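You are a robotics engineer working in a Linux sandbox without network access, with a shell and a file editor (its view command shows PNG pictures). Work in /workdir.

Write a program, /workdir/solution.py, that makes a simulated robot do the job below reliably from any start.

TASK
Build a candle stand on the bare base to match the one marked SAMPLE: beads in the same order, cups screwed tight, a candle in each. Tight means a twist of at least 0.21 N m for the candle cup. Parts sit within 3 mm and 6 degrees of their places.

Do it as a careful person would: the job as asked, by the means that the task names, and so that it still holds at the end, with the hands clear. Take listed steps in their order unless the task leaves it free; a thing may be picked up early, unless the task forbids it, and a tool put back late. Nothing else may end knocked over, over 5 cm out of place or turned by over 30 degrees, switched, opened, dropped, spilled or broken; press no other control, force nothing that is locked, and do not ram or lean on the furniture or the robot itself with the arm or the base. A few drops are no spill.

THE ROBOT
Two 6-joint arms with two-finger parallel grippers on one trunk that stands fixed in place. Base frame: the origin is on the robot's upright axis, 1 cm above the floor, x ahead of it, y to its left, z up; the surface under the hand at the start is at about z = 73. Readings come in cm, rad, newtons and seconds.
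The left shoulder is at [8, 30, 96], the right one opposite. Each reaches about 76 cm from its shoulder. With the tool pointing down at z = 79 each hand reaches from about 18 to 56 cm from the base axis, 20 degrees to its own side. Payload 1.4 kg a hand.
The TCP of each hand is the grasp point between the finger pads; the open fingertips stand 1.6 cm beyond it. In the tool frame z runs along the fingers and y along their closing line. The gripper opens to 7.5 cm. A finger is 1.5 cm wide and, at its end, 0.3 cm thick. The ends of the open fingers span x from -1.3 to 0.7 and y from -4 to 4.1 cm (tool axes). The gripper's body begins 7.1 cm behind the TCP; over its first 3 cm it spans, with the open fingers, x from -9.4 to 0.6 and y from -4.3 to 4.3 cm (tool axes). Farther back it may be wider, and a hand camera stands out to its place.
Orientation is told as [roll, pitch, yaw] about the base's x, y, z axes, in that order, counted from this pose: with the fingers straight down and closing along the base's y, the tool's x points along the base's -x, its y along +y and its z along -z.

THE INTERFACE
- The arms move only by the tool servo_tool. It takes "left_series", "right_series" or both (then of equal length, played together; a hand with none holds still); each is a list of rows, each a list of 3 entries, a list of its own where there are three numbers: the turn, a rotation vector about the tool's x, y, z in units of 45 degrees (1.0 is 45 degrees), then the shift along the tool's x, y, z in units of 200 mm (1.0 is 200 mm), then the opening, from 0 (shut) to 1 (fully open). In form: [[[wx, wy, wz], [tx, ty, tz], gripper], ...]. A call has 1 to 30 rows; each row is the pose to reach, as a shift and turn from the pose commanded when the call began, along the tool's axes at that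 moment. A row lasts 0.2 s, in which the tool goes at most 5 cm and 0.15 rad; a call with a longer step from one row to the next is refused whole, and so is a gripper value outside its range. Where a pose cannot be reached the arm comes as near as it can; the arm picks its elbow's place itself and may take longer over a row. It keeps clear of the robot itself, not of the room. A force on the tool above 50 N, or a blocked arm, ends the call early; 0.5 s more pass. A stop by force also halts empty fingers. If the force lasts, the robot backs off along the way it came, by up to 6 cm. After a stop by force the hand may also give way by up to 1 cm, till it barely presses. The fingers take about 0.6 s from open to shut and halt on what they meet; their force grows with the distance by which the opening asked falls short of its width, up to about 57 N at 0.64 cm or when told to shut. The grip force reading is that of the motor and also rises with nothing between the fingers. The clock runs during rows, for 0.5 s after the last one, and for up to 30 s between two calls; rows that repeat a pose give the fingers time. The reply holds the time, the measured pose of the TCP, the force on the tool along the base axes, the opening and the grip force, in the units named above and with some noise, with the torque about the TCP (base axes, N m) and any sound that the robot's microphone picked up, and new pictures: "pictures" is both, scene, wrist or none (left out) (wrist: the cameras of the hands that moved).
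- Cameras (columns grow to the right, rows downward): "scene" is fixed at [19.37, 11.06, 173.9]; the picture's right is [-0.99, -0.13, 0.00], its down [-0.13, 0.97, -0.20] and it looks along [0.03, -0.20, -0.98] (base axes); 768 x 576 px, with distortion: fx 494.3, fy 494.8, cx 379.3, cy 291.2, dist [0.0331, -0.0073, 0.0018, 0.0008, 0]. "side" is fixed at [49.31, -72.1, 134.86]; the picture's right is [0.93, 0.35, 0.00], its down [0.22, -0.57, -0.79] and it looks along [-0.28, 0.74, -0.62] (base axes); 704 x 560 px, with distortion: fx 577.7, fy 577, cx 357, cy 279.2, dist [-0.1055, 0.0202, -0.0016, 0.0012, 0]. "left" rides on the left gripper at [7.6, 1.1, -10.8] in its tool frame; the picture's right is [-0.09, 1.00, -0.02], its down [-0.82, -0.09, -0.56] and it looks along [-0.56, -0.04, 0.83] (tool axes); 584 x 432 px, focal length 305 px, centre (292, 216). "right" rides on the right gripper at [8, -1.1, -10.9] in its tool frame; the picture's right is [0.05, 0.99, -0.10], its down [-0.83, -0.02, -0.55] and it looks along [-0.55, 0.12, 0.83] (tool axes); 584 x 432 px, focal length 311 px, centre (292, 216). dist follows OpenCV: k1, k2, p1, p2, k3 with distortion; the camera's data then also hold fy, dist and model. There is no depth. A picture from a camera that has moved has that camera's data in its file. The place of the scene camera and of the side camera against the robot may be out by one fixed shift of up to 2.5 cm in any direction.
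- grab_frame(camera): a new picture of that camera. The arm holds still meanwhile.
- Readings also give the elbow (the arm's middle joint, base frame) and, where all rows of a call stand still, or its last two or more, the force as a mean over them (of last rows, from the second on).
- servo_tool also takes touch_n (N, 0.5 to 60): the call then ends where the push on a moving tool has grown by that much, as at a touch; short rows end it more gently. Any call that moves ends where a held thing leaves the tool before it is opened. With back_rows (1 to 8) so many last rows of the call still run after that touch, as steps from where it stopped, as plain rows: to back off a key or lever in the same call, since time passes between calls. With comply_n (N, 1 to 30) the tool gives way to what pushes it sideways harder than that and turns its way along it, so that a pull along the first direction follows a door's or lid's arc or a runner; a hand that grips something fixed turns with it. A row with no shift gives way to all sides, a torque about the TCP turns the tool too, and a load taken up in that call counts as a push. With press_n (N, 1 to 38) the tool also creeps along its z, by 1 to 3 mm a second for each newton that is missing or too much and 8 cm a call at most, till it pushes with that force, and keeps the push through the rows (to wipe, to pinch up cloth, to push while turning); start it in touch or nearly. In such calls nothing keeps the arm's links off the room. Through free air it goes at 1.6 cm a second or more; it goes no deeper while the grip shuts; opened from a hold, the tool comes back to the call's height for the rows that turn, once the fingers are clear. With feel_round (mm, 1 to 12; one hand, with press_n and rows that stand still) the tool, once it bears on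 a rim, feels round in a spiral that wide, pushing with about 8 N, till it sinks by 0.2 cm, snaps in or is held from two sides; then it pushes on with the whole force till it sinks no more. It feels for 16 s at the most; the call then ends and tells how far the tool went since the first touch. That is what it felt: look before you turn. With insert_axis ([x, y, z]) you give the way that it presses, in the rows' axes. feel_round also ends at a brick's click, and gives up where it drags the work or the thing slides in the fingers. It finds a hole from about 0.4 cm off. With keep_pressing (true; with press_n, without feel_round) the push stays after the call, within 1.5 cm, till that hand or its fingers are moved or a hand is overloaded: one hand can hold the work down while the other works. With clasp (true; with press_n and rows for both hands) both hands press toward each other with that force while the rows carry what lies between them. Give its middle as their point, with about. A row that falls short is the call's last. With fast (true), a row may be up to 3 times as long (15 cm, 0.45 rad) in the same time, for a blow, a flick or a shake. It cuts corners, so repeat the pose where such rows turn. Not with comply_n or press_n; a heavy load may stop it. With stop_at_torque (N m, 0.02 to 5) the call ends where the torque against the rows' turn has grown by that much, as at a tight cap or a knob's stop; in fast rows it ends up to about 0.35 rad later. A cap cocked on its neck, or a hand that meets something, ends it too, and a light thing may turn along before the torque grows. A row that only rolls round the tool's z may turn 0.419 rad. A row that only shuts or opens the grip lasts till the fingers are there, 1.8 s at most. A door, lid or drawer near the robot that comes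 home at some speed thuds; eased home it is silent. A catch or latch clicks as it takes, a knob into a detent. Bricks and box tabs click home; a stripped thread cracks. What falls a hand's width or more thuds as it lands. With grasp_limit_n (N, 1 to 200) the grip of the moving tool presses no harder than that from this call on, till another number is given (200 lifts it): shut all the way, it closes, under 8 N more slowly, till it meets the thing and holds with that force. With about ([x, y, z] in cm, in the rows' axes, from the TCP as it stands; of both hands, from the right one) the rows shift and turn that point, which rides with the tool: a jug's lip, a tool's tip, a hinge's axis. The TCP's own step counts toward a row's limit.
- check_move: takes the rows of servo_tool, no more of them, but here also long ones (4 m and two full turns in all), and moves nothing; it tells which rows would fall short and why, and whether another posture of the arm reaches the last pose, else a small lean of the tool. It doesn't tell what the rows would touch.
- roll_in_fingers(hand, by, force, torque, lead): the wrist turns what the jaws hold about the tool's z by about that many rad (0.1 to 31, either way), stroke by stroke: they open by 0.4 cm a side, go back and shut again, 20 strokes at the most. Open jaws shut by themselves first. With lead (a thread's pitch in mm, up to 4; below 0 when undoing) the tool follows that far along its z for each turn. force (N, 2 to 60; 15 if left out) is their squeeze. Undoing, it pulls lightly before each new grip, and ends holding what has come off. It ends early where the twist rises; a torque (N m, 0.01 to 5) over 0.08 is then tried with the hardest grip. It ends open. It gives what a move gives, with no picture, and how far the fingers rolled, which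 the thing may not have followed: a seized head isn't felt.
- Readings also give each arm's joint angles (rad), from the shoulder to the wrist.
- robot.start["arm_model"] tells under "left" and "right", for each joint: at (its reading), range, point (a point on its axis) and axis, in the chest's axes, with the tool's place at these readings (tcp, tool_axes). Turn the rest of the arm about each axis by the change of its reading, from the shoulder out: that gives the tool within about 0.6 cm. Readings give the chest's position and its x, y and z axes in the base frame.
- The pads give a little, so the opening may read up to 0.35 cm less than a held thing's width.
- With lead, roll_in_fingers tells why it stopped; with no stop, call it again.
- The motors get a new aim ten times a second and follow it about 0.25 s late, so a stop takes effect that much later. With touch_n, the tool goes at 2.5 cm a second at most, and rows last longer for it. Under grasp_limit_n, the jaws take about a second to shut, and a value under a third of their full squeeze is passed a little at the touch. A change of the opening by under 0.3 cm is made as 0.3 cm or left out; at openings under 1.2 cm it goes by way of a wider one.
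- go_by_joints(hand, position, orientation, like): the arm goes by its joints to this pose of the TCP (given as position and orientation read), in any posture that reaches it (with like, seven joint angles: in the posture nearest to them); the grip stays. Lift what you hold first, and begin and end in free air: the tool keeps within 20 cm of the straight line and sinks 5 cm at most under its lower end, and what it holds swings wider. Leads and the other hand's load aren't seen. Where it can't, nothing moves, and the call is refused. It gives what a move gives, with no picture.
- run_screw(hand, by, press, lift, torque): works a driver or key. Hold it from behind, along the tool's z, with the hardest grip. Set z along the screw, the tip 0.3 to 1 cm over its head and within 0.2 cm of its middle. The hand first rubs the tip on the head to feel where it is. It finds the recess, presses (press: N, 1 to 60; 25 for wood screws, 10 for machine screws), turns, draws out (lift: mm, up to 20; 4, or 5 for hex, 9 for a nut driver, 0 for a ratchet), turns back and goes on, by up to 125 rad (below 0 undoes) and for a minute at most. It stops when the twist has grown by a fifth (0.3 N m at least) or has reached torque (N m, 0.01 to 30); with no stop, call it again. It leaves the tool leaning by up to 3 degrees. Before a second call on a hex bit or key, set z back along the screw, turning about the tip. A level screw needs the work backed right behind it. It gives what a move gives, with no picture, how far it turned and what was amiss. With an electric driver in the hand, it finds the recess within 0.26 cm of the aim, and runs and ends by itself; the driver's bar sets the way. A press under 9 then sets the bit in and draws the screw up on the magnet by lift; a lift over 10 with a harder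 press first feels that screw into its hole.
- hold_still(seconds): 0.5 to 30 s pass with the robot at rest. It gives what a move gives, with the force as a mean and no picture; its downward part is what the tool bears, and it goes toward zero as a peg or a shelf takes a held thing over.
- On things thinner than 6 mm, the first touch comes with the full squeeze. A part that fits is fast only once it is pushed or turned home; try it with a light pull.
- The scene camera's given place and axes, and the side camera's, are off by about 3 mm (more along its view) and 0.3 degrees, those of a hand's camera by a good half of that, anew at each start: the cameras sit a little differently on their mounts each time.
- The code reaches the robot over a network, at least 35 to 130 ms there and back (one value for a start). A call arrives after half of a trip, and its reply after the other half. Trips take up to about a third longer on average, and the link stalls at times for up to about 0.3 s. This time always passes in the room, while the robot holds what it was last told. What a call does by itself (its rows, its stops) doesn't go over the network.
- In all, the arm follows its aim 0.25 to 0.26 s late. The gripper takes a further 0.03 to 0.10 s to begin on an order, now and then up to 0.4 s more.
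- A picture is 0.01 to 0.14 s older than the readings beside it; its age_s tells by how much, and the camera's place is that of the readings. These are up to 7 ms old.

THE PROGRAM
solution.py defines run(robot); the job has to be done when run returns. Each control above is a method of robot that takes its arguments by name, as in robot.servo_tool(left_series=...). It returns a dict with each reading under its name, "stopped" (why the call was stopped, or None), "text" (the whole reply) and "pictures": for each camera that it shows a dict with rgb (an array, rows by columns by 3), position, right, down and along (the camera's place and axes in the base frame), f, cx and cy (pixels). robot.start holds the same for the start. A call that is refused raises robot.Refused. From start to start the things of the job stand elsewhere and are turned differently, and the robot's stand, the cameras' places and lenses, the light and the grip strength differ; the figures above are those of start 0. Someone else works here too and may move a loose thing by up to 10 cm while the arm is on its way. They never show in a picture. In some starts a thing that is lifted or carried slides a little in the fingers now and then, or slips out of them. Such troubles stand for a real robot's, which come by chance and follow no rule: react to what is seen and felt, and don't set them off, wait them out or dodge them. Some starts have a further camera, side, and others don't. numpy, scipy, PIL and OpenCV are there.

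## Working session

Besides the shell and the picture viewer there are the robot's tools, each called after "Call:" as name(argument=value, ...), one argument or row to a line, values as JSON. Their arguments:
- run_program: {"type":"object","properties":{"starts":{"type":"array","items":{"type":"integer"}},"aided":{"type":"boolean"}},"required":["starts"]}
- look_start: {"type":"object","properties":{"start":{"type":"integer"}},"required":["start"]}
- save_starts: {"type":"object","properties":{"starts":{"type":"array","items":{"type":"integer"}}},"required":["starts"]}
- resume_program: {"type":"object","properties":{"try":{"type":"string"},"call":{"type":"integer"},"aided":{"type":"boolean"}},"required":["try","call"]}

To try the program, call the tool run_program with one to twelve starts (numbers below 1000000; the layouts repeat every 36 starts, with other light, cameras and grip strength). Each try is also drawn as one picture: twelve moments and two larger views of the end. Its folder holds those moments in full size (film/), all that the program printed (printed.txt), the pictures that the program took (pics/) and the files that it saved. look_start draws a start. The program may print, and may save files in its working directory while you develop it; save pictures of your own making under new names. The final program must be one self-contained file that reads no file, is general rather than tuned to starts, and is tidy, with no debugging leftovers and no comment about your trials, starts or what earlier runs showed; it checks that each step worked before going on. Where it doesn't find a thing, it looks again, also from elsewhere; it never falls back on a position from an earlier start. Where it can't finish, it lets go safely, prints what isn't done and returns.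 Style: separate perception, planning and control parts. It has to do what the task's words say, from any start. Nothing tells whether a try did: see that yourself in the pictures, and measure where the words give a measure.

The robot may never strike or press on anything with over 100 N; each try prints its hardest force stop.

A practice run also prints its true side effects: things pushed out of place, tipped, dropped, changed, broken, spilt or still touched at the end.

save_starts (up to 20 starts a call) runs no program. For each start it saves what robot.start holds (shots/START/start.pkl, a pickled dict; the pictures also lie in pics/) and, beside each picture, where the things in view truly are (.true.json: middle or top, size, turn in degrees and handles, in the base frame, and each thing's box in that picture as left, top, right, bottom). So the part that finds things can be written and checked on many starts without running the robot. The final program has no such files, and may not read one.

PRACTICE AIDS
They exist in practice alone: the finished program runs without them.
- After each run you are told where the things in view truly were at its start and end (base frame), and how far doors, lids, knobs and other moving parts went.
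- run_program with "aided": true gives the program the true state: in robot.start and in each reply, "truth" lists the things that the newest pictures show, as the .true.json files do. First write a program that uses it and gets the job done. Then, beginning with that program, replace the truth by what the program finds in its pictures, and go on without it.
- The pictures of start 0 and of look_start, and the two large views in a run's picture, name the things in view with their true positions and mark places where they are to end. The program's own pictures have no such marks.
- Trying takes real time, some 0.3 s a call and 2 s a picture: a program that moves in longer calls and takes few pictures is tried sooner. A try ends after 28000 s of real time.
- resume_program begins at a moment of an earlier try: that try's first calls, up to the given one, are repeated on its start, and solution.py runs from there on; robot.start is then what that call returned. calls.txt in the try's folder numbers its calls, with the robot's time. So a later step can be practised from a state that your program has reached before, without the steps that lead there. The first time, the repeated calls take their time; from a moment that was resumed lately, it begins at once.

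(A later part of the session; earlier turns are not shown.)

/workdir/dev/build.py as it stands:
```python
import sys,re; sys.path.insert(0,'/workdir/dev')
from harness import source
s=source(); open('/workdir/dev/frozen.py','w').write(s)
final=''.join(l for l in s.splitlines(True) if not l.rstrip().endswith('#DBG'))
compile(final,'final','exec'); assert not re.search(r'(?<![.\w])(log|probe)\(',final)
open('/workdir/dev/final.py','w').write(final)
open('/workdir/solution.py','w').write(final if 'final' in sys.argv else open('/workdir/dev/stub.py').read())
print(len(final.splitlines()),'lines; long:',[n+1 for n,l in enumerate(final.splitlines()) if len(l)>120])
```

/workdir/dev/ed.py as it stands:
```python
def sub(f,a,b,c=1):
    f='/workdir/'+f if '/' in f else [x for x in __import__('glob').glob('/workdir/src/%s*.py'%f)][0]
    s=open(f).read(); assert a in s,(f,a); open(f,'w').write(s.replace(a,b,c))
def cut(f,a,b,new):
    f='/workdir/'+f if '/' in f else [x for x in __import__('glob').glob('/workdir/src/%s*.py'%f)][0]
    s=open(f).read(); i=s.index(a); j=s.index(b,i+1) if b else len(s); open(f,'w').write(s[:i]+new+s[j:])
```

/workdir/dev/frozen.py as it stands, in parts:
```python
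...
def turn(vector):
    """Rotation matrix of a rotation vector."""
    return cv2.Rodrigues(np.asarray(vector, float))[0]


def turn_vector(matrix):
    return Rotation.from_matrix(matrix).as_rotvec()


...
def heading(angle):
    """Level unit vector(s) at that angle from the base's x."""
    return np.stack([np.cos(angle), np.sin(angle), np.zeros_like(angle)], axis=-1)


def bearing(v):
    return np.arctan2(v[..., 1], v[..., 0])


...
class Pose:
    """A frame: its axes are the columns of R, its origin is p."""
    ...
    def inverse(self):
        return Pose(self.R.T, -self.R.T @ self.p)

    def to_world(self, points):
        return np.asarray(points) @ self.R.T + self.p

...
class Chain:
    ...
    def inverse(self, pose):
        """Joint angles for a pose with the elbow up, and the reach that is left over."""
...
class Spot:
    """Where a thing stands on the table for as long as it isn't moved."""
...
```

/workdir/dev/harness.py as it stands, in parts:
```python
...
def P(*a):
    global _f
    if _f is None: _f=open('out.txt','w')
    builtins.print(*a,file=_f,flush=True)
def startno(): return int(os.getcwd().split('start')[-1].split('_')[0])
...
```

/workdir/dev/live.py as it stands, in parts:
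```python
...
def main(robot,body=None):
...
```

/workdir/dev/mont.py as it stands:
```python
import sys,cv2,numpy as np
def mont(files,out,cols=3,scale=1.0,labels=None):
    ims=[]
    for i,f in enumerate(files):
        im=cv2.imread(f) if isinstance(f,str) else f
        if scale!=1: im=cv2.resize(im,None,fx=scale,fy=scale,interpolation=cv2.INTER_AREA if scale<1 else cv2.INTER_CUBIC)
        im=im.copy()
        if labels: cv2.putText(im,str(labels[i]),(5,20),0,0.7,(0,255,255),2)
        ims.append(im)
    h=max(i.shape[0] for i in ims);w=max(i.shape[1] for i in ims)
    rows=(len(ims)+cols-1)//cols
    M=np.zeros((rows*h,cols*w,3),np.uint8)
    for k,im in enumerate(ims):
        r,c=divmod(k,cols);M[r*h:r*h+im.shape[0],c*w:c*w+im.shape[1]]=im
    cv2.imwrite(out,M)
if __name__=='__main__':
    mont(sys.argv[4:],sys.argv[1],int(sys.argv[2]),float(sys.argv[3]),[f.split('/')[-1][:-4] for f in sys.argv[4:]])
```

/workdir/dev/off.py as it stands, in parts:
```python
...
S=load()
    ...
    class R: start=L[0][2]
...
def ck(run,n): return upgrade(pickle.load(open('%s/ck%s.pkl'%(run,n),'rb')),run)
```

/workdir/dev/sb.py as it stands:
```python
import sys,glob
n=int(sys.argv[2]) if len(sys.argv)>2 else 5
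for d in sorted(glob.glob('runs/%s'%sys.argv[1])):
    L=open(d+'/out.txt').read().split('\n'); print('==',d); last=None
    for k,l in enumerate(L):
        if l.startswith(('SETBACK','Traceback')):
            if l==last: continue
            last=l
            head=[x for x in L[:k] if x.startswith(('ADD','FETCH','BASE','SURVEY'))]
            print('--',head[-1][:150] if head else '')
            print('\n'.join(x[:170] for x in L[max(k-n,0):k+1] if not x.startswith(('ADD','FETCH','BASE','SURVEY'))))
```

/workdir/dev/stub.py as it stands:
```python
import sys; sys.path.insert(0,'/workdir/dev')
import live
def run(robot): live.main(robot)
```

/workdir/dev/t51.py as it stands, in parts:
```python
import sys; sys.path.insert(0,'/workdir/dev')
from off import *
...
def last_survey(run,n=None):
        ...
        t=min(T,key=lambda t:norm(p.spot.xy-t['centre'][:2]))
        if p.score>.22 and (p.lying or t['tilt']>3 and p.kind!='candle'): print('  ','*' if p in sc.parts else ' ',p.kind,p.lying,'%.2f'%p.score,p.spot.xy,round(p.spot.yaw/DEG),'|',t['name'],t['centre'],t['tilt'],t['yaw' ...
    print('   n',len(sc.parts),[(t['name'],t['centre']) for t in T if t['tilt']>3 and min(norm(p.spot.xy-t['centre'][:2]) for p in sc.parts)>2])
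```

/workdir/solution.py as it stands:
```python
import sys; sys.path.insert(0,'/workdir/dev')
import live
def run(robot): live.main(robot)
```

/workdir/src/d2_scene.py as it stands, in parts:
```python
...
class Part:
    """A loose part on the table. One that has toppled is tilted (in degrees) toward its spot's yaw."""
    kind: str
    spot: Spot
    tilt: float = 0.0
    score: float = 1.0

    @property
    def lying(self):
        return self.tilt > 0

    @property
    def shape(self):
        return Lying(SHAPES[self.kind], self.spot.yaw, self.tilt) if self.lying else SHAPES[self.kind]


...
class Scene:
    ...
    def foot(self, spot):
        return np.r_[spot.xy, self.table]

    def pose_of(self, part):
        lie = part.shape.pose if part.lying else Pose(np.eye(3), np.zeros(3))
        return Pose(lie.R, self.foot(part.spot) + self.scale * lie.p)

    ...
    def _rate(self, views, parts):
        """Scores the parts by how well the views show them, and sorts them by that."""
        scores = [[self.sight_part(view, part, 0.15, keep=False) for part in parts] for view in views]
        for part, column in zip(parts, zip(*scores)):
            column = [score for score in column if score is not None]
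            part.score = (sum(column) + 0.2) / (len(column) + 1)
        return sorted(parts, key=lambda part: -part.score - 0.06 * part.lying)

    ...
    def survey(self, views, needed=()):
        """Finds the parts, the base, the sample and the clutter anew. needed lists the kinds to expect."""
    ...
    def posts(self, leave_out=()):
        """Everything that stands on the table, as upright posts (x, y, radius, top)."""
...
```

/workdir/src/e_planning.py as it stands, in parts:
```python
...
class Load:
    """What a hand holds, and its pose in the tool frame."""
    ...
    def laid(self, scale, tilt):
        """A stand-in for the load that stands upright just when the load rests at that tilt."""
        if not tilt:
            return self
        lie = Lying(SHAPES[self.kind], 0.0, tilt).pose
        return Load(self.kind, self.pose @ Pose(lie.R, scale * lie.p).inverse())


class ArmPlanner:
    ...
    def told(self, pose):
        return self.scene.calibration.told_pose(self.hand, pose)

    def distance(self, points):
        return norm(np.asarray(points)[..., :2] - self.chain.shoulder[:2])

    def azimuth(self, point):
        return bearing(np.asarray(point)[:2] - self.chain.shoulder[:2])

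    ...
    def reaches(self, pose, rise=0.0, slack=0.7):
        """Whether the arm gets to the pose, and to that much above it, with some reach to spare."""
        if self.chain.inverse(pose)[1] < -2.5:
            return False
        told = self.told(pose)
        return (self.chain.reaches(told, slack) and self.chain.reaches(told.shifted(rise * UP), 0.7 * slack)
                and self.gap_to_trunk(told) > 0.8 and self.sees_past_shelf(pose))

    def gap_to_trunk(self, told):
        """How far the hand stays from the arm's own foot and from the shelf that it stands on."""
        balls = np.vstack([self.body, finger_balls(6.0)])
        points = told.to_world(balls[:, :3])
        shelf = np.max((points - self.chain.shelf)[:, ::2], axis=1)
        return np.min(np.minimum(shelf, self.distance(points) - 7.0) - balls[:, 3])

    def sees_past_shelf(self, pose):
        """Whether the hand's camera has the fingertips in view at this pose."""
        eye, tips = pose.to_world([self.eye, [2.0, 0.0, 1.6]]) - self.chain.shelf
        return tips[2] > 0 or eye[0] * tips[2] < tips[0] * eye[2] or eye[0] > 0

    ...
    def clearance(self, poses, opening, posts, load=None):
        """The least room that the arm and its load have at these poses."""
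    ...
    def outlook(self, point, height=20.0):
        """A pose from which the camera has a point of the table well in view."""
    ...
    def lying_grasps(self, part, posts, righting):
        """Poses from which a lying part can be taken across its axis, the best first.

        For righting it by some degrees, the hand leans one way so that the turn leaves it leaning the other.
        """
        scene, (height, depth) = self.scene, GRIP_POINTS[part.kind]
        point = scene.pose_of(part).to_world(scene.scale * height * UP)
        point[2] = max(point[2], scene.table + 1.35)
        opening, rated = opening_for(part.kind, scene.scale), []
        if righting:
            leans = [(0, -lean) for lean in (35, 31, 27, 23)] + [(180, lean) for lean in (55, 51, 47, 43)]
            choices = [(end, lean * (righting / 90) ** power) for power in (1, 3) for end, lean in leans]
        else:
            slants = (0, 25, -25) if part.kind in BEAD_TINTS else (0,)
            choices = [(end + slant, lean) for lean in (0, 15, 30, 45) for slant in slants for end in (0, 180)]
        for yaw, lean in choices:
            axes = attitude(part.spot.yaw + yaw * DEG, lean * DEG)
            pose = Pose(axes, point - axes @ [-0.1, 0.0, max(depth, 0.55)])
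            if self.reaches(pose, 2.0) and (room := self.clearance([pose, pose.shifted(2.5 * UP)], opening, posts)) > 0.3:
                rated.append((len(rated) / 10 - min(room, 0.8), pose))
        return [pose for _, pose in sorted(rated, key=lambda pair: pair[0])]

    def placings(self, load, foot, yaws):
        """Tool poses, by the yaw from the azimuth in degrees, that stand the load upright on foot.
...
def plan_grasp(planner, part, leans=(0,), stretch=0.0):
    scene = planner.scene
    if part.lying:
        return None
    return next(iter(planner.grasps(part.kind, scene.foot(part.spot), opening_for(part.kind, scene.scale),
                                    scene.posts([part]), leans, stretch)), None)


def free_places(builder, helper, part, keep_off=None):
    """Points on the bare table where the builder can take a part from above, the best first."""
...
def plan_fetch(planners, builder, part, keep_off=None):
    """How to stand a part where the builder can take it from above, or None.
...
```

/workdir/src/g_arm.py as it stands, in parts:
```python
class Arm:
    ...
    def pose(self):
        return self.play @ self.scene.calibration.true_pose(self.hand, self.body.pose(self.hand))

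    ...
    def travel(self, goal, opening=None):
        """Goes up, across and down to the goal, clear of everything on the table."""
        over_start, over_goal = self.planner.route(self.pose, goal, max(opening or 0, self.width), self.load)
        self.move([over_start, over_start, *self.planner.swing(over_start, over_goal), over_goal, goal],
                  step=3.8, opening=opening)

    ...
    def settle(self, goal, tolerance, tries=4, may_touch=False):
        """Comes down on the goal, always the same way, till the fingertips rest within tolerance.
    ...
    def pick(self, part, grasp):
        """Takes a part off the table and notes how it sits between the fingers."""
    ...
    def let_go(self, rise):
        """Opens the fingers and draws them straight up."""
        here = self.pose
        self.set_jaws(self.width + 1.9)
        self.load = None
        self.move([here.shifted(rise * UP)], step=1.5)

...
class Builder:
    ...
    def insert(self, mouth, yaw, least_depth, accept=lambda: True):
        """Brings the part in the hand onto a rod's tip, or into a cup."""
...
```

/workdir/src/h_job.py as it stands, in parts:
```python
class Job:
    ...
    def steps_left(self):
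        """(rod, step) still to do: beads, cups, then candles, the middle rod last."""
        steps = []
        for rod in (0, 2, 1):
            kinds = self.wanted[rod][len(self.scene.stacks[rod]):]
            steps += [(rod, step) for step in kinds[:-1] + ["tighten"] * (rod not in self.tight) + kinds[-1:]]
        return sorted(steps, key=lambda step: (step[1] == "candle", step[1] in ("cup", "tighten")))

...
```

```bash
cd /workdir && cat > /tmp/e1.py <<'E'
import sys; sys.path.insert(0,'/workdir/dev')
from ed import *
cut('e_','            leans = [(0, -lean)','        else:\n            slants','''            choices = [(0, -lean) for lean in range(35, righting - 68, -4)]
            choices += [(180, lean) for lean in range(55, righting - 48, -4)]
''')
sub('e_','    tilt: float\n','    tilt: int\n')
sub('d2','tilt: float = 0.0','tilt: int = 0')
sub('dev/t51.py',"p.kind,p.lying,","p.kind,p.tilt,")
E
python3 /tmp/e1.py; cat > dev/t72.py <<'E'
from t51 import *
S.log=lambda *a:None
run='runs/028_start31'
for n in (540,697,763,829):
    j,V,T=last_survey(run,n); sc=j.scene; t=time.time()
    old=sc._lying
    def f(v,p):
        r=old(v,p); sc._rate(v,r); print([(q.kind,q.tilt,np.round(q.spot.xy,1),round(q.score,2)) for q in r]); return r
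    sc._lying=f
    sc.survey(V,[s for _,s in j.steps_left() if s in SHAPES])
    print(n,'%.0f s'%(time.time()-t),[(p.kind,p.tilt,p.spot.xy,round(p.spot.yaw/DEG),round(p.score,2)) for p in sc.parts if p.kind=='cup'])
    for p in sc.parts:
        if p.lying:
            f=plan_fetch(j.planners,j.builder.planner,p); print(f and (f.hand,np.arccos(-f.grasp.R[2,2])/DEG,f.place,f.tilt))
cv2.imwrite('view/a.png',cv2.resize((sc.map.wood*255).astype(np.uint8),None,fx=2,fy=2))
E
python3 dev/t72.py
```

```text
[('pearl', 90, array([24.4, 54. ]), np.float64(0.14)), ('pearl', 90, array([26.8, 33.3]), np.float64(0.13)), ('pearl', 90, array([29.4, 62. ]), np.float64(0.3)), ('candle', 90, array([37.8, -5.2]), np.float64(0.19)), ('cup', 51, array([43. , 27.8]), np.float64(0.51)), ('pearl', 90, array([ 45.8, -25.9]), np.float64(0.16)), ('pearl', 90, array([ 55.6, -22.9]), np.float64(0.18)), ('crystal', 90, array([ 59.3, -25. ]), np.float64(0.11)), ('pearl', 90, array([59.6, 37.8]), np.float64(0.27)), ('cup', 51, array([62.9, 18. ]), np.float64(0.19))]
540 49 s [('cup', 0, array([53.65, -2.82]), 0, np.float64(0.57)), ('cup', 51, array([42.95, 27.8 ]), 80, np.float64(0.51))]
('left', np.float64(35.0), array([44.  , 26.6 , 74.63]), 0)
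[('pearl', 90, array([23.9,  3.5]), np.float64(0.17)), ('pearl', 90, array([29.6, 62.6]), np.float64(0.14)), ('crystal', 90, array([37.1, -6.1]), np.float64(0.2)), ('cup', 51, array([39.5, 36.5]), np.float64(0.09)), ('cup', 51, array([39. , 41.6]), np.float64(0.13)), ('cup', 51, array([43. , 27.9]), np.float64(0.48)), ('cup', 51, array([60.6, 20.6]), np.float64(0.22))]
697 37 s [('cup', 51, array([42.95, 27.95]), 80, np.float64(0.48))]
('left', np.float64(35.0), array([44.  , 26.6 , 74.52]), 0)
[('crystal', 90, array([18.7, 54.6]), np.float64(0.16)), ('pearl', 90, array([20.4, 59.8]), np.float64(0.15)), ('cup', 180, array([23.4, -1.5]), np.float64(0.17)), ('pearl', 90, array([ 25.4, -16.5]), np.float64(0.19)), ('crystal', 90, array([37.1, -6.1]), np.float64(0.19)), ('cup', 51, array([42.9, 27.9]), np.float64(0.46)), ('cup', 51, array([60.8, 20.7]), np.float64(0.23)), ('candle', 90, array([63.5, 17.6]), np.float64(0.22))]
763 37 s [('cup', 51, array([42.95, 27.95]), 80, np.float64(0.46))]
('left', np.float64(35.0), array([41.6 , 29.  , 74.54]), 0)
[('pearl', 90, array([21.2, 51.2]), np.float64(0.15)), ('pearl', 90, array([25.1, 54. ]), np.float64(0.15)), ('pearl', 90, array([26.6, 34.1]), np.float64(0.1)), ('pearl', 90, array([29.3, 61.8]), np.float64(0.22)), ('candle', 90, array([37.7, -4.9]), np.float64(0.19)), ('cup', 51, array([43. , 27.9]), np.float64(0.49)), ('candle', 90, array([ 47.6, -27.7]), np.float64(0.15)), ('candle', 90, array([ 55.4, -24.9]), np.float64(0.17)), ('crystal', 90, array([ 57.6, -25. ]), np.float64(0.14)), ('cup', 51, array([60.5, 20.8]), np.float64(0.23)), ('candle', 90, array([63.2, 17.8]), np.float64(0.23))]
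829 48 s [('cup', 51, array([42.95, 27.95]), 80, np.float64(0.49))]
('left', np.float64(35.0), array([44.  , 26.6 , 74.65]), 0)
```

View /workdir/view/a.png

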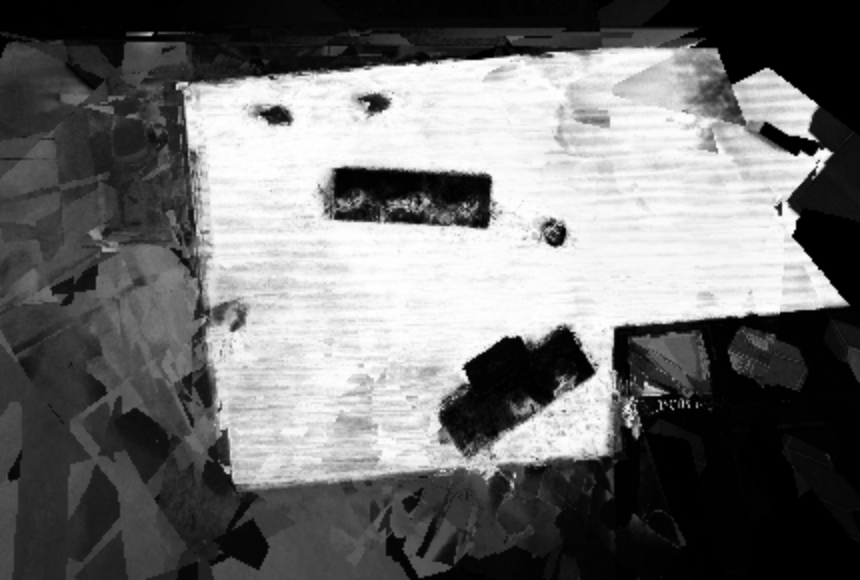

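```bash
cd /workdir && ls runs/028_start31/ck*; echo "028_start31 631 survey" >> dev/resume.txt; python3 dev/build.py; sed -n '629,634p' runs/028_start31/calls.txt | cut -c1-120
```

```text
runs/028_start31/ck107.pkl
runs/028_start31/ck108.pkl
runs/028_start31/ck135.pkl
runs/028_start31/ck136.pkl
runs/028_start31/ck162.pkl
runs/028_start31/ck163.pkl
runs/028_start31/ck187.pkl
runs/028_start31/ck188.pkl
runs/028_start31/ck210.pkl
runs/028_start31/ck211.pkl
runs/028_start31/ck229.pkl
runs/028_start31/ck230.pkl
runs/028_start31/ck254.pkl
runs/028_start31/ck255.pkl
runs/028_start31/ck271.pkl
runs/028_start31/ck298.pkl
runs/028_start31/ck299.pkl
runs/028_start31/ck329.pkl
runs/028_start31/ck330.pkl
runs/028_start31/ck377.pkl
runs/028_start31/ck456.pkl
runs/028_start31/ck461.pkl
runs/028_start31/ck540.pkl
runs/028_start31/ck545.pkl
runs/028_start31/ck563.pkl
runs/028_start31/ck585.pkl
runs/028_start31/ck586.pkl
runs/028_start31/ck631.pkl
runs/028_start31/ck66.pkl
runs/028_start31/ck697.pkl
runs/028_start31/ck763.pkl
runs/028_start31/ck829.pkl
runs/028_start31/ck83.pkl
runs/028_start31/ck895.pkl
2359 lines; long: [988, 1080, 1189, 1236, 1437, 1462, 1498, 1897, 2099, 2117]
629 1058.8 s servo_tool
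630 1059.8 s servo_tool
631 1059.9 s grab_frame
632 1062.9 s servo_tool
633 1063.7 s servo_tool
634 1067.5 s servo_tool
```

Call:
resume_program(
  try="028_start31",
  call=631,
  aided=true,
)

```text
start 31: the program ran to its end; ended at 1534 s after 274 calls; force stops 0; side effects: none; picture: runs/029_start31/film.png
truly, at the start (base frame, cm): bare stand base middle [39.8, 0.9, 79.9], turned 97.0 degrees; crystal bead middle [31.0, 42.5, 75.5], turned -64.0 degrees; pearl bead middle [30.3, -5.8, 75.5], turned 64.0 degrees; wax candle middle [25.9, -13.7, 77.7], turned 37.0 degrees; metal bead middle [20.9, 32.5, 75.5], turned -73.0 degrees; pearl bead middle [24.1, 13.0, 75.5], turned 120.0 degrees; crystal bead middle [30.5, 21.6, 75.5], turned 9.0 degrees; metal bead middle [46.1, 31.1, 75.5], turned 45.0 degrees; wax candle middle [24.0, 1.0, 77.7], turned 41.0 degrees; crystal bead middle [52.2, 11.9, 75.5], turned -11.0 degrees; pearl bead middle [24.1, 38.9, 75.5], turned -19.0 degrees; wax candle middle [56.2, -19.7, 77.7], turned -176.0 degrees; candle cup middle [38.3, 23.4, 75.7], turned 174.0 degrees; candle cup middle [44.0, 26.8, 75.7], turned 108.0 degrees; candle cup middle [54.3, -2.6, 75.7], turned 91.0 degrees; sample candle stand middle [66.5, 21.8, 83.5], turned -56.0 degrees
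truly, at the end (base frame, cm): bare stand base middle [38.2, 6.7, 79.9], turned 87.0 degrees; crystal bead middle [38.7, 15.3, 77.2], turned -114.0 degrees; pearl bead middle [38.2, 6.7, 79.4], turned 85.0 degrees; wax candle middle [38.6, 15.3, 85.0], turned 109.0 degrees; metal bead middle [38.2, 6.7, 83.7], turned 155.0 degrees; pearl bead middle [38.7, 15.3, 79.4], turned -171.0 degrees; crystal bead middle [37.8, -1.8, 77.2], turned -1.0 degrees; metal bead middle [38.3, 6.7, 77.2], turned -20.0 degrees; wax candle middle [37.8, -1.8, 85.0], turned 10.0 degrees; crystal bead middle [38.2, 6.7, 81.5], turned 35.0 degrees; pearl bead middle [37.8, -1.8, 79.4], turned -136.0 degrees; wax candle middle [38.3, 6.7, 89.3], turned -121.0 degrees; candle cup middle [37.8, -1.8, 81.8], turned -58.0 degrees; candle cup middle [38.2, 6.7, 86.0], turned -156.0 degrees; candle cup middle [38.7, 15.3, 81.8], turned -36.0 degrees; earring box middle [28.5, 60.0, 76.7], turned -122.0 degrees
Done: the stand matches the sample.
```

```bash
cd /workdir && cat dev/stub.py; cat > dev/exp_cup.py <<'E'
import sys; sys.path.insert(0,'/workdir/dev')
import live
from live import *
def body(r):
    j=Job(r); j.survey(); sc=j.scene; rng=np.random.default_rng(startno())
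    for k,part in enumerate([p for p in sc.parts if p.kind=='cup']):
        try:
            pl=min(j.planners.values(),key=lambda p:p.distance(part.spot.xy))
            g=plan_grasp(pl,part,(-33,-25,50,55,45))
            if g is None: continue
            sgn=np.sign(g.R[:2,2]@heading(pl.azimuth(g.p))[:2])
            load=Load('cup',g.inverse()@sc.pose_of(part)); pose=None
            for place in free_places(pl,pl,part)[:300]:
                if sc.map.at(sc.room,place[:2])<9: continue
                for tilt in ((165,150,140,51) if k else (51,)):
                    l=load.laid(sc.scale,tilt)
                    for yaw in rng.permutation([0,30,-30,60,-60]):
                        for h in ((0.1,) if tilt==51 else (5,7,9,11,13,15)):
                            for flip in (0,np.pi):
                                up=l.pose.R[:,2]; 
                                part.spot.yaw=bearing(g.R[:,0])+flip
                                l=Load('cup',g.inverse()@Pose(turn(part.spot.yaw*UP),sc.foot(part.spot))).laid(sc.scale,tilt)
                                q=Pose(turn((pl.azimuth(place)+yaw*DEG+np.pi+flip)*UP),place+h*UP)@l.pose.inverse()
                                if pl.reaches(q,3) and pl.clearance([q],5.7,sc.posts([part]))>1.3: pose=q; break
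                            if pose: break
                        if pose: break
                    if pose: break
                if pose: break
            if not pose: continue
            P('TOPPLE',tilt,h,place); a=j.use(pl.hand); a.pick(part,g); a.travel(pose); a.settle(pose,.3,2); a.let_go(3); sc.parts.append(Part('cup',Spot(place[:2]),0,0.1))
            a.travel(pl.outlook(place))
        except Setback as e:
            P('FAILED',e); j.survey()
    j.run()
def run(robot): live.main(robot,body)
E
cp dev/exp_cup.py solution.py
```

```text
import sys; sys.path.insert(0,'/workdir/dev')
import live
def run(robot): live.main(robot)
```

Call:
run_program(
  starts=[68,69,66,70],
  aided=true,
)

```text
start 68: the program ran to its end; ended at 1842 s after 1100 calls; force stops 0; side effects: none; picture: runs/030_start68/film.png
truly, at the start (base frame, cm): bare stand base middle [34.3, 3.9, 79.1], turned -158.0 degrees; crystal bead middle [35.8, 18.8, 74.9], turned 7.0 degrees; pearl bead middle [42.3, 22.4, 74.9], turned 43.0 degrees; wax candle middle [33.5, -7.0, 77.0], turned -56.0 degrees; metal bead middle [51.6, -4.5, 74.9], turned 148.0 degrees; pearl bead middle [47.5, 10.8, 74.9], turned 93.0 degrees; crystal bead middle [51.7, 28.4, 74.9], turned 90.0 degrees; metal bead middle [55.9, -1.5, 74.9], turned 113.0 degrees; wax candle middle [49.4, -16.2, 77.0], turned -141.0 degrees; crystal bead middle [50.6, 22.4, 74.9], turned -48.0 degrees; pearl bead middle [25.5, 33.3, 74.9], turned 158.0 degrees; wax candle middle [40.4, -16.0, 77.0], turned -85.0 degrees; candle cup middle [27.3, -16.7, 75.1], turned -40.0 degrees; candle cup middle [29.0, 18.3, 75.1], turned 177.0 degrees; candle cup middle [26.4, 11.4, 75.1], turned 17.0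 degrees; earring box middle [27.4, 54.8, 74.7], turned -63.0 degrees
truly, at the end (base frame, cm): bare stand base middle [35.0, 6.4, 79.1], turned -163.0 degrees; crystal bead middle [27.1, 4.0, 76.6], turned -33.0 degrees; pearl bead middle [42.8, 8.9, 78.6], turned 15.0 degrees; wax candle middle [27.1, 4.1, 84.0], turned -54.0 degrees; metal bead middle [34.9, 6.4, 76.6], turned 50.0 degrees; pearl bead middle [34.9, 6.4, 78.6], turned 54.0 degrees; crystal bead middle [35.0, 6.4, 80.7], turned 46.0 degrees; metal bead middle [34.9, 6.4, 82.7], turned 121.0 degrees; wax candle middle [35.0, 6.4, 88.1], turned -126.0 degrees; crystal bead middle [42.8, 8.8, 76.6], turned -81.0 degrees; pearl bead middle [27.1, 4.0, 78.6], turned 43.0 degrees; wax candle middle [42.9, 8.8, 84.0], turned -57.0 degrees; candle cup middle [35.0, 6.4, 85.0], turned 88.0 degrees; candle cup middle [27.1, 4.1, 80.9], turned 44.0 degrees; candle cup middle [42.9, 8.8, 80.9], turned 74.0 degrees; earring box middle [27.4, 54.8, 74.7], turned -63.0 degrees
Looking again: the left arm stopped: it fell short.
Done: the stand matches the sample.

start 69: the program ran to its end; ended at 1694 s after 941 calls; force stops 0; side effects: none; picture: runs/030_start69/film.png
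truly, at the start (base frame, cm): bare stand base middle [48.4, 7.8, 78.8], turned -81.0 degrees; crystal bead middle [29.7, 27.3, 74.4], turned 52.0 degrees; pearl bead middle [35.2, 27.4, 74.4], turned 75.0 degrees; wax candle middle [57.1, -11.4, 76.6], turned -179.0 degrees; metal bead middle [41.4, 29.0, 74.4], turned 127.0 degrees; pearl bead middle [48.2, 24.2, 74.4], turned 102.0 degrees; crystal bead middle [34.6, 7.6, 74.4], turned 118.0 degrees; metal bead middle [55.4, 26.6, 74.4], turned -159.0 degrees; wax candle middle [40.9, -10.6, 76.6], turned 57.0 degrees; crystal bead middle [50.3, -22.1, 74.4], turned -52.0 degrees; pearl bead middle [20.2, 30.0, 74.4], turned -10.0 degrees; wax candle middle [65.5, -5.5, 76.6], turned -69.0 degrees; candle cup middle [32.1, 21.7, 74.6], turned 89.0 degrees; candle cup middle [51.4, -14.1, 74.6], turned -98.0 degrees; candle cup middle [39.7, 21.0, 74.6], turned 167.0 degrees; earring box middle [13.2, 48.1, 74.1], turned -105.0 degrees
truly, at the end (base frame, cm): bare stand base middle [40.1, 8.4, 78.8], turned -132.0 degrees; crystal bead middle [34.5, 2.1, 76.1], turned 0.0 degrees; pearl bead middle [34.5, 2.1, 78.2], turned 64.0 degrees; wax candle middle [45.9, 14.7, 83.8], turned 162.0 degrees; metal bead middle [40.2, 8.4, 76.1], turned 66.0 degrees; pearl bead middle [45.8, 14.7, 78.2], turned 85.0 degrees; crystal bead middle [45.8, 14.8, 76.1], turned 56.0 degrees; metal bead middle [40.1, 8.5, 82.5], turned 128.0 degrees; wax candle middle [34.5, 2.1, 83.8], turned 169.0 degrees; crystal bead middle [40.1, 8.5, 80.4], turned 55.0 degrees; pearl bead middle [40.2, 8.4, 78.3], turned 48.0 degrees; wax candle middle [40.1, 8.4, 88.1], turned -103.0 degrees; candle cup middle [34.4, 2.1, 80.6], turned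 103.0 degrees; candle cup middle [40.1, 8.4, 84.8], turned -141.0 degrees; candle cup middle [45.8, 14.7, 80.6], turned -94.0 degrees; earring box middle [13.2, 48.1, 74.1], turned -105.0 degrees
Looking again: a crystal is not where it was.
Done: the stand matches the sample.

start 66: the program ran to its end; ended at 1547 s after 893 calls; force stops 0; side effects: none; picture: runs/030_start66/film.png
truly, at the start (base frame, cm): bare stand base middle [42.0, -13.6, 79.7], turned -172.0 degrees; crystal bead middle [43.6, 12.5, 75.4], turned -66.0 degrees; pearl bead middle [61.9, 2.3, 75.4], turned 74.0 degrees; wax candle middle [32.7, -27.8, 77.5], turned -111.0 degrees; metal bead middle [25.6, -23.5, 75.4], turned 86.0 degrees; pearl bead middle [41.2, -30.2, 75.4], turned 143.0 degrees; crystal bead middle [59.8, 13.9, 75.4], turned 106.0 degrees; metal bead middle [48.5, 6.2, 75.4], turned -22.0 degrees; wax candle middle [47.4, -41.9, 77.5], turned -16.0 degrees; crystal bead middle [44.3, -4.9, 75.4], turned 50.0 degrees; pearl bead middle [42.5, 6.4, 75.4], turned 75.0 degrees; wax candle middle [26.9, -35.3, 77.5], turned 140.0 degrees; candle cup middle [47.7, -25.6, 75.6], turned 175.0 degrees; candle cup middle [23.3, -41.9, 75.6], turned -71.0 degrees; candle cup middle [34.6, 1.6, 75.6], turned -68.0 degrees; earring box middle [45.7, 36.2, 77.2], turned 73.0 degrees
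truly, at the end (base frame, cm): bare stand base middle [39.6, -14.5, 79.7], turned 178.0 degrees; crystal bead middle [47.8, -14.8, 77.1], turned -130.0 degrees; pearl bead middle [39.6, -14.6, 79.1], turned 40.0 degrees; wax candle middle [47.9, -14.8, 84.6], turned -97.0 degrees; metal bead middle [39.5, -14.5, 77.1], turned 30.0 degrees; pearl bead middle [31.3, -14.3, 79.1], turned -139.0 degrees; crystal bead middle [39.6, -14.6, 81.2], turned 70.0 degrees; metal bead middle [39.5, -14.6, 83.3], turned 15.0 degrees; wax candle middle [39.6, -14.6, 88.7], turned 25.0 degrees; crystal bead middle [31.2, -14.3, 77.1], turned 94.0 degrees; pearl bead middle [47.8, -14.8, 79.1], turned 125.0 degrees; wax candle middle [31.3, -14.3, 84.6], turned -174.0 degrees; candle cup middle [39.6, -14.5, 85.6], turned -102.0 degrees; candle cup middle [47.8, -14.7, 81.4], turned 79.0 degrees; candle cup middle [31.3, -14.3, 81.4], turned -21.0 degrees; earring box middle [45.7, 36.2, 77.2], turned 73.0 degrees
truly, parts that move: pink mailer right front ear turns from 90 (shut) to 0 (open) degrees: -0 at the start, -0 to -0 on the way, -0 at the end; pink mailer right inner wall turns from 90 (shut) to 0 (open) degrees: 0 at the start, 0 to 0 on the way, 0 at the end
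Looking again: a metal is not where it was.
Done: the stand matches the sample.

start 70: the program ran to its end; ended at 1603 s after 905 calls; force stops 0; side effects: none; picture: runs/030_start70/film.png
truly, at the start (base frame, cm): bare stand base middle [40.8, 4.7, 79.9], turned 64.0 degrees; crystal bead middle [32.7, -11.7, 75.6], turned 133.0 degrees; pearl bead middle [23.6, -25.0, 75.6], turned -22.0 degrees; wax candle middle [40.5, -21.2, 77.8], turned 13.0 degrees; metal bead middle [38.6, 35.2, 75.6], turned 111.0 degrees; pearl bead middle [62.1, 23.1, 75.6], turned 108.0 degrees; crystal bead middle [27.9, 6.7, 75.6], turned 74.0 degrees; metal bead middle [43.9, 27.6, 75.6], turned 174.0 degrees; wax candle middle [27.4, -16.6, 77.8], turned -108.0 degrees; crystal bead middle [29.0, 25.5, 75.6], turned 163.0 degrees; pearl bead middle [53.2, 7.5, 75.6], turned -41.0 degrees; wax candle middle [31.6, -26.1, 77.8], turned 171.0 degrees; candle cup middle [22.0, -8.0, 75.9], turned -31.0 degrees; candle cup middle [29.5, 17.7, 75.9], turned -73.0 degrees; candle cup middle [25.9, 40.3, 75.9], turned 77.0 degrees
truly, at the end (base frame, cm): bare stand base middle [40.8, 4.8, 79.9], turned 64.0 degrees; crystal bead middle [40.8, 4.7, 81.5], turned 96.0 degrees; pearl bead middle [44.5, 12.3, 79.4], turned 159.0 degrees; wax candle middle [40.5, -21.2, 77.8], turned 13.0 degrees; metal bead middle [40.8, 4.7, 77.3], turned 59.0 degrees; pearl bead middle [37.3, -2.7, 79.4], turned 66.0 degrees; crystal bead middle [44.5, 12.3, 77.3], turned 94.0 degrees; metal bead middle [40.8, 4.8, 83.5], turned 141.0 degrees; wax candle middle [27.4, -16.6, 77.8], turned -108.0 degrees; crystal bead middle [37.3, -2.7, 77.3], turned 142.0 degrees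; pearl bead middle [40.9, 4.8, 79.4], turned -43.0 degrees; wax candle middle [31.6, -26.1, 77.8], turned 171.0 degrees; candle cup middle [25.0, -8.7, 76.2], turned -8.0 degrees; candle cup middle [40.1, 22.7, 75.9], turned -82.0 degrees; candle cup middle [37.2, -2.7, 81.7], turned -15.0 degrees; earring box middle [36.8, 56.2, 75.4], turned -115.0 degrees
Looking again: a pearl is not where it was.
Looking again: there is no room to put the cup down.
Looking again: there is no room to put the cup down.
Looking again: there is no room to put the cup down.
Looking again: there is no room to put the cup down.
Looking again: there is no room to put the cup down.
Not done: cup (rod 3), tighten (rod 3), cup (rod 2), tighten (rod 2), candle (rod 1), candle (rod 3), candle (rod 2).
```

```bash
cd /workdir && for r in runs/030*; do echo == $r; grep "TOPPLE\|FAILED\|SURVEY\|FETCH cup\|ADD . cup\|SETBACK" $r/out.txt | cut -c1-230; done; python3 dev/sb.py '030*' 12 | cut -c1-200
```

```text
== runs/030_start66
SURVEY #66 14 ca0.76 ca0.76 ca0.74 pe0.66 pe0.60 me0.59 pe0.58 cu0.55 cu0.55 cr0.55 me0.54 cr0.54 cr0.53 cu0.43 cpcc/mpcmcc/cpcc tb 74.31 sc 0.976
TOPPLE 51 0.1 [34.4   0.2  74.31]
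TOPPLE 51 0.1 [ 48.8  -25.    74.36]
TOPPLE 51 0.1 [ 34.4 -35.8  74.3]
SURVEY #175 14 ca0.78 ca0.74 ca0.73 pe0.66 cr0.63 cr0.63 cr0.63 me0.60 pe0.59 pe0.58 cu0.53 me0.51 cu0.45 <200 [ 48.8 -25.6]> cu0.39 <130 [ 34.7  -35.35]> cpcc/mpcmcc/cpcc tb 74.50 sc 0.976
SETBACK a metal is not where it was
SURVEY #380 10 ca0.74 ca0.72 ca0.70 cr0.63 pe0.60 me0.59 me0.56 cu0.54 cu0.47 <200 [ 48.65 -25.6 ]> cu0.40 <130 [ 34.55 -35.5 ]> cpcc/mpcmcc/cpcc tb 74.57 sc 0.976
ADD 0 cup right [35.65 -0.49] t 851
FETCH cup 51 0 right [ 34.55 -35.5 ] [ 34.4  -37.    74.69] lean 27
ADD 2 cup right [ 34.61 -36.91] t 1060
FETCH cup 51 0 right [ 48.66 -25.57] [ 48.8  -27.4   74.58] lean 51
ADD 1 cup right [ 48.73 -27.36] t 1259
== runs/030_start68
SURVEY #66 14 ca0.74 ca0.73 ca0.70 pe0.61 pe0.60 cr0.60 cr0.59 cr0.58 cu0.55 cu0.55 me0.53 pe0.53 cu0.51 me0.51 cpcc/mpcmcc/cpcc tb 73.69 sc 0.970
TOPPLE 51 0.1 [27.2  19.4  73.69]
TOPPLE 51 0.1 [27.2  12.2  73.86]
TOPPLE 51 0.1 [40.4  -8.2  73.86]
FAILED a cup is not where it was
SURVEY #165 14 ca0.75 ca0.70 ca0.66 cr0.65 cr0.64 cr0.63 pe0.61 pe0.60 me0.59 cu0.54 me0.52 pe0.50 cu0.49 cu0.48 <110 [27.05 12.5 ]> cpcc/mpcmcc/cpcc tb 73.96 sc 0.970
SURVEY #231 14 ca0.75 ca0.75 ca0.72 cr0.66 cr0.65 cr0.63 pe0.60 cu0.59 pe0.59 me0.55 me0.53 cu0.49 pe0.46 cu0.46 <110 [27.05 12.5 ]> cpcc/mpcmcc/cpcc tb 73.79 sc 0.970
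ADD 0 cup left [27.26 18.15] t 756
FETCH cup 51 0 left [27.14 12.47] [28.4  13.4  74.11] lean 55
SETBACK the left arm stopped: it fell short
SURVEY #801 4 ca0.74 ca0.72 ca0.71 cu0.52 cpcc/mpcmcc/cpcc tb 73.97 sc 0.970
ADD 2 cup left [39.23 22.78] t 1315
FETCH cup 0 0 right [ 29.93 -22.79] [ 26.   -10.6   74.28] lean 0
ADD 1 cup left [ 25.82 -10.54] t 1504
== runs/030_start69
SURVEY #66 14 ca0.74 ca0.73 ca0.71 pe0.63 pe0.62 pe0.60 cr0.59 cu0.59 cu0.57 me0.57 cr0.57 cr0.52 me0.50 cu0.48 cpcc/mpcmcc/cpcc tb 73.28 sc 1.006
TOPPLE 51 0.1 [40.4  23.   73.28]
TOPPLE 51 0.1 [33.2  20.6  73.31]
TOPPLE 51 0.1 [ 47.6  -11.8   73.33]
SURVEY #176 14 ca0.75 ca0.74 ca0.73 cr0.65 cr0.64 cr0.64 pe0.63 pe0.60 pe0.58 me0.56 me0.51 cu0.50 cu0.43 <230 [33.2  20.45]> cu0.41 <190 [40.4  22.85]> cpcc/mpcmcc/cpcc tb 73.31 sc 1.006
SETBACK a crystal is not where it was
SURVEY #441 8 ca0.75 ca0.74 ca0.73 cr0.59 me0.47 cu0.44 cu0.43 <230 [33.2  20.45]> cu0.41 <190 [40.4 23. ]> cpcc/mpcmcc/cpcc tb 73.19 sc 1.006
FETCH cup 51 0 left [33.2  20.45] [32.   19.4  73.29] lean 35
ADD 0 cup left [31.84 19.42] t 885
FETCH cup 51 0 left [40.36 22.99] [39.2  21.8  73.22] lean 51
ADD 2 cup left [39.14 21.84] t 1083
FETCH cup 0 0 right [ 48.88 -11.79] [28.4   9.8  73.15] lean 0
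ADD 1 cup left [28.37  9.74] t 1290
== runs/030_start70
SURVEY #66 14 ca0.79 ca0.78 ca0.74 pe0.66 pe0.62 pe0.61 me0.60 me0.59 cu0.57 cu0.56 cr0.55 cr0.55 cu0.52 cr0.51 cpcc/mpcmcc/cpcc tb 74.64 sc 0.980
TOPPLE 51 0.1 [29.6  17.   74.64]
TOPPLE 51 0.1 [27.2  32.6  74.71]
TOPPLE 51 0.1 [24.8  -8.2  74.68]
SURVEY #175 14 ca0.79 ca0.76 ca0.76 pe0.63 cr0.62 pe0.62 cr0.60 me0.60 me0.60 cr0.58 pe0.54 cu0.45 <250 [24.2  -8.35]> cu0.43 <140 [26.6  32.45]> cu0.41 <160 [29.3 17. ]> cpcc/mpcmcc/cpcc tb 74.67 sc 0.980
SETBACK a pearl is not where it was
SURVEY #274 13 ca0.78 ca0.78 ca0.77 pe0.64 cr0.63 cr0.62 me0.59 pe0.58 me0.57 pe0.51 cu0.42 <140 [26.6  32.45]> cu0.42 <250 [24.2  -8.35]> cu0.41 <160 [29.3 17. ]> cpcc/mpcmcc/cpcc tb 74.72 sc 0.980
FETCH cup 51 0 left [26.6  32.45] [24.8  32.6  74.74] lean 11
ADD 0 cup left [24.78 32.73] t 841
FETCH cup 51 0 left [29.2  16.94] [30.8  18.2  74.63] lean 11
SETBACK there is no room to put the cup down
SURVEY #683 4 ca0.80 ca0.79 ca0.78 cu0.43 <250 [24.35 -8.5 ]> cpcc/mpcmcc/cpcc tb 74.68 sc 0.980
SETBACK there is no room to put the cup down
SURVEY #751 4 ca0.79 ca0.78 ca0.76 cu0.47 <250 [24.35 -8.5 ]> cpcc/mpcmcc/cpcc tb 74.84 sc 0.980
SETBACK there is no room to put the cup down
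SURVEY #819 4 ca0.78 ca0.78 ca0.77 cu0.45 <250 [24.2 -8.5]> cpcc/mpcmcc/cpcc tb 74.81 sc 0.980
SETBACK there is no room to put the cup down
SURVEY #887 4 ca0.80 ca0.79 ca0.76 cu0.44 <250 [24.35 -8.5 ]> cpcc/mpcmcc/cpcc tb 74.66 sc 0.980
SETBACK there is no room to put the cup down
== runs/030_start66
-- ADD 1 metal right [ 25.19 -23.42] t 514
  peck pearl [ 0.06 -0.04  0.9 ] [ 0.03 -0.02  0.93]
  lowered [-0.02 -0.04 -0.07]
step #309
   look #310 base 0.55 n 3 play [ 0.    0.06 -0.01] tb 74.57 sc 0.976
  on pearl 0.52
step #310
   align [0.03 0.08 0.05] 2.17
   look #312 base 0.62 n 3 play [ 0.01 -0.05  0.  ] tb 74.55 sc 0.976
    settle [-0.05 -0.09 -0.11] [ 0.16 -0.25 -0.17 -0.01  0.25  0.31]
   align [ 0.06 -0.11 -0.06] 0.80
   look #314 base None n 2 play [0.   0.02 0.  ] tb 74.52 sc 0.976 met[ 25 -23] 0.07
SETBACK a metal is not where it was
== runs/030_start68
-- FETCH cup 51 0 left [27.14 12.47] [28.4  13.4  74.11] lean 55
   look #723 base 0.48 n 2 play [ 0.02  0.02 -0.01] tb 74.15 sc 0.970
    settle [-0.25  0.13 -0.38] [ 0.21  0.7  -0.   -0.82  0.32  0.75]
    settle [-0.03 -0.04 -0.01] [ 0.22  0.98  0.13 -1.44  0.26  0.81]
   align [ 0.01 -0.02 -0.3 ] 0.89
   look #727 base 0.35 n 2 play [ 0.   -0.02  0.02] tb 74.08 sc 0.970
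    settle [-0.24  0.03 -0.1 ] [ 0.37  1.42  0.52 -2.35  0.36  0.93]
    settle [-0.    0.02  0.02] [ 0.36  1.39  0.57 -2.42  0.4   0.98]
   look #730 base 0.37 n 2 play [-0.01  0.01 -0.02] tb 74.01 sc 0.970
  width 3.48
   look #733 base None n 0 play [ 0.03  0.02 -0.03] tb 74.01 sc 0.970
  held [-0.14  0.02  2.3 ] 0.44
  #734 TEXT ["left hand out of reach, approached as far as the arm can: row 7 (row 7: the arm would meet the robot's body; short by 0.2 cm and 0.087 rad)"]
SETBACK the left arm stopped: it fell short
== runs/030_start69
-- FETCH crystal 0 0 right [ 50.74 -21.98] [28.4   9.8  73.27] lean 0
  lowered [-0.06 -0.   -0.01]
step #368
   look #369 base 0.42 n 2 play [-0.03 -0.05 -0.03] tb 73.27 sc 1.006
  on pearl 0.52
step #369
   align [0.07 0.02 0.07] 2.00
   look #372 base None n 2 play [-0.02  0.02 -0.01] tb 73.34 sc 1.006
    settle [0.19 0.22 0.48] [ 0.16 -0.27 -0.31  0.28  0.01  0.01]
    settle [0.23 0.04 0.13] [ 0.21 -0.28 -0.49  0.26  0.13  0.01]
   align [ 0.13 -0.17  0.07] 1.18
   look #375 base None n 2 play [-0.04  0.09 -0.02] tb 73.31 sc 1.006 cry[ 51 -22] 0.08
SETBACK a crystal is not where it was
== runs/030_start70
-- ADD 0 pearl left [52.19  8.08] t 359
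  peck crystal [-0.    0.03  0.49] [-0.01  0.04  0.5 ]
  lowered [0.03 0.01 0.07]
step #203
   look #204 base 0.66 n 2 play [ 0.   -0.05 -0.01] tb 74.77 sc 0.980
  on crystal 0.50
step #204
   align [ 1.21 -0.11 -0.09] 1.19
   look #206 base 0.34 n 2 play [-0.34 -0.24 -0.05] tb 74.73 sc 0.980
    settle [-0.01 -0.04 -0.16] [ 0.34 -0.73  1.17 -0.7   0.27  0.2 ]
   align [-0.3   0.5  -0.27] 0.51
   look #208 base 0.49 n 2 play [-0.16 -0.27  0.04] tb 74.76 sc 0.980 pea[52  8] 0.13
SETBACK a pearl is not where it was
-- FETCH cup 51 0 left [29.2  16.94] [30.8  18.2  74.63] lean 11
   align [0.14 0.16 0.07] 1.08
   look #609 base 0.53 n 2 play [-0.05 -0.02 -0.02] tb 74.65 sc 0.980
    settle [-0.37  0.41 -0.05] [ 0.39 -0.43  0.58  0.23  0.52  0.97]
    settle [-0.16  0.08 -0.04] [ 0.48 -0.57  0.85  0.08  0.7   1.23]
   align [-0.07  0.03 -0.07] 1.27
   look #612 base 0.83 n 2 play [-0.   -0.03  0.01] tb 74.70 sc 0.980
    settle [-0.04  0.02 -0.05] [ 0.49 -0.61  1.04 -0.15  0.74  1.36]
   look #614 base 0.90 n 2 play [-0.02 -0.02  0.  ] tb 74.71 sc 0.980
  width 3.63
   look #617 base None n 0 play [-0.01 -0.06  0.01] tb 74.71 sc 0.980
  held [-1.38  0.03  1.67] 0.53
SETBACK there is no room to put the cup down
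```

```bash
cd /workdir && cat > dev/t73.py <<'E'
from off import *
j=ck('runs/030_start70',683); sc=j.scene; a=j.arms['left']; pl=a.planner; L=a.load
print(L.pose.p,turn_vector(L.pose.R@TOOL_DOWN)/DEG, L.pose.R[:,2])
place=np.r_[30.8,18.2,sc.table]
for yaw,pose in pl.placings(L,place,np.arange(-105,106,30)).items():
    balls=pose.to_world(pl.body[:,:3])
    print(yaw,'lean %.0f'%(np.arccos(-pose.R[2,2])/DEG),pl.reaches(pose,2),np.round(pl.chain.inverse(pl.told(pose))[0],2),'%.2f'%pl.clearance([pose],5.6,sc.posts()),'%.2f'%(np.min(balls[:,2]-pl.body[:,3])-sc.table),'%.1f'%pl.gap_to_trunk(pl.told(pose)),pl.sees_past_shelf(pose))
print(pl.chain.limits)
E
python3 dev/t73.py
```

```text
[-1.38  0.03  1.67] [-61.85  -0.15 169.  ] [ 0.65  0.   -0.76]
-105 lean 39 True [ 0.98  0.64  2.28  0.37  2.18 -1.24] 0.41 0.01 1.6 True
-75 lean 39 True [ 0.87  0.84  1.88  0.84  2.04 -0.78] 0.41 0.01 6.4 True
-45 lean 39 True [ 0.71  1.    1.56  1.14  1.84 -0.43] -2.37 0.01 9.8 True
-15 lean 39 True [ 0.54  1.09  1.37  1.3   1.63 -0.15] -1.55 0.01 11.4 True
15 lean 39 True [0.36 1.09 1.37 1.3  1.42 0.12] -1.56 0.01 12.9 True
45 lean 39 True [0.19 1.   1.57 1.14 1.21 0.41] -0.67 0.01 12.6 True
75 lean 39 True [0.04 0.84 1.89 0.83 1.02 0.77] 0.41 0.01 11.5 True
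105 lean 39 True [-0.07  0.65  2.3   0.34  0.88  1.24] 0.41 0.01 9.7 True
[[-2.58  3.02]
 [-1.54  2.06]
 [ 0.03  3.05]
 [-1.54  1.54]
 [ 0.03  3.11]
 [-2.06  2.06]]
```

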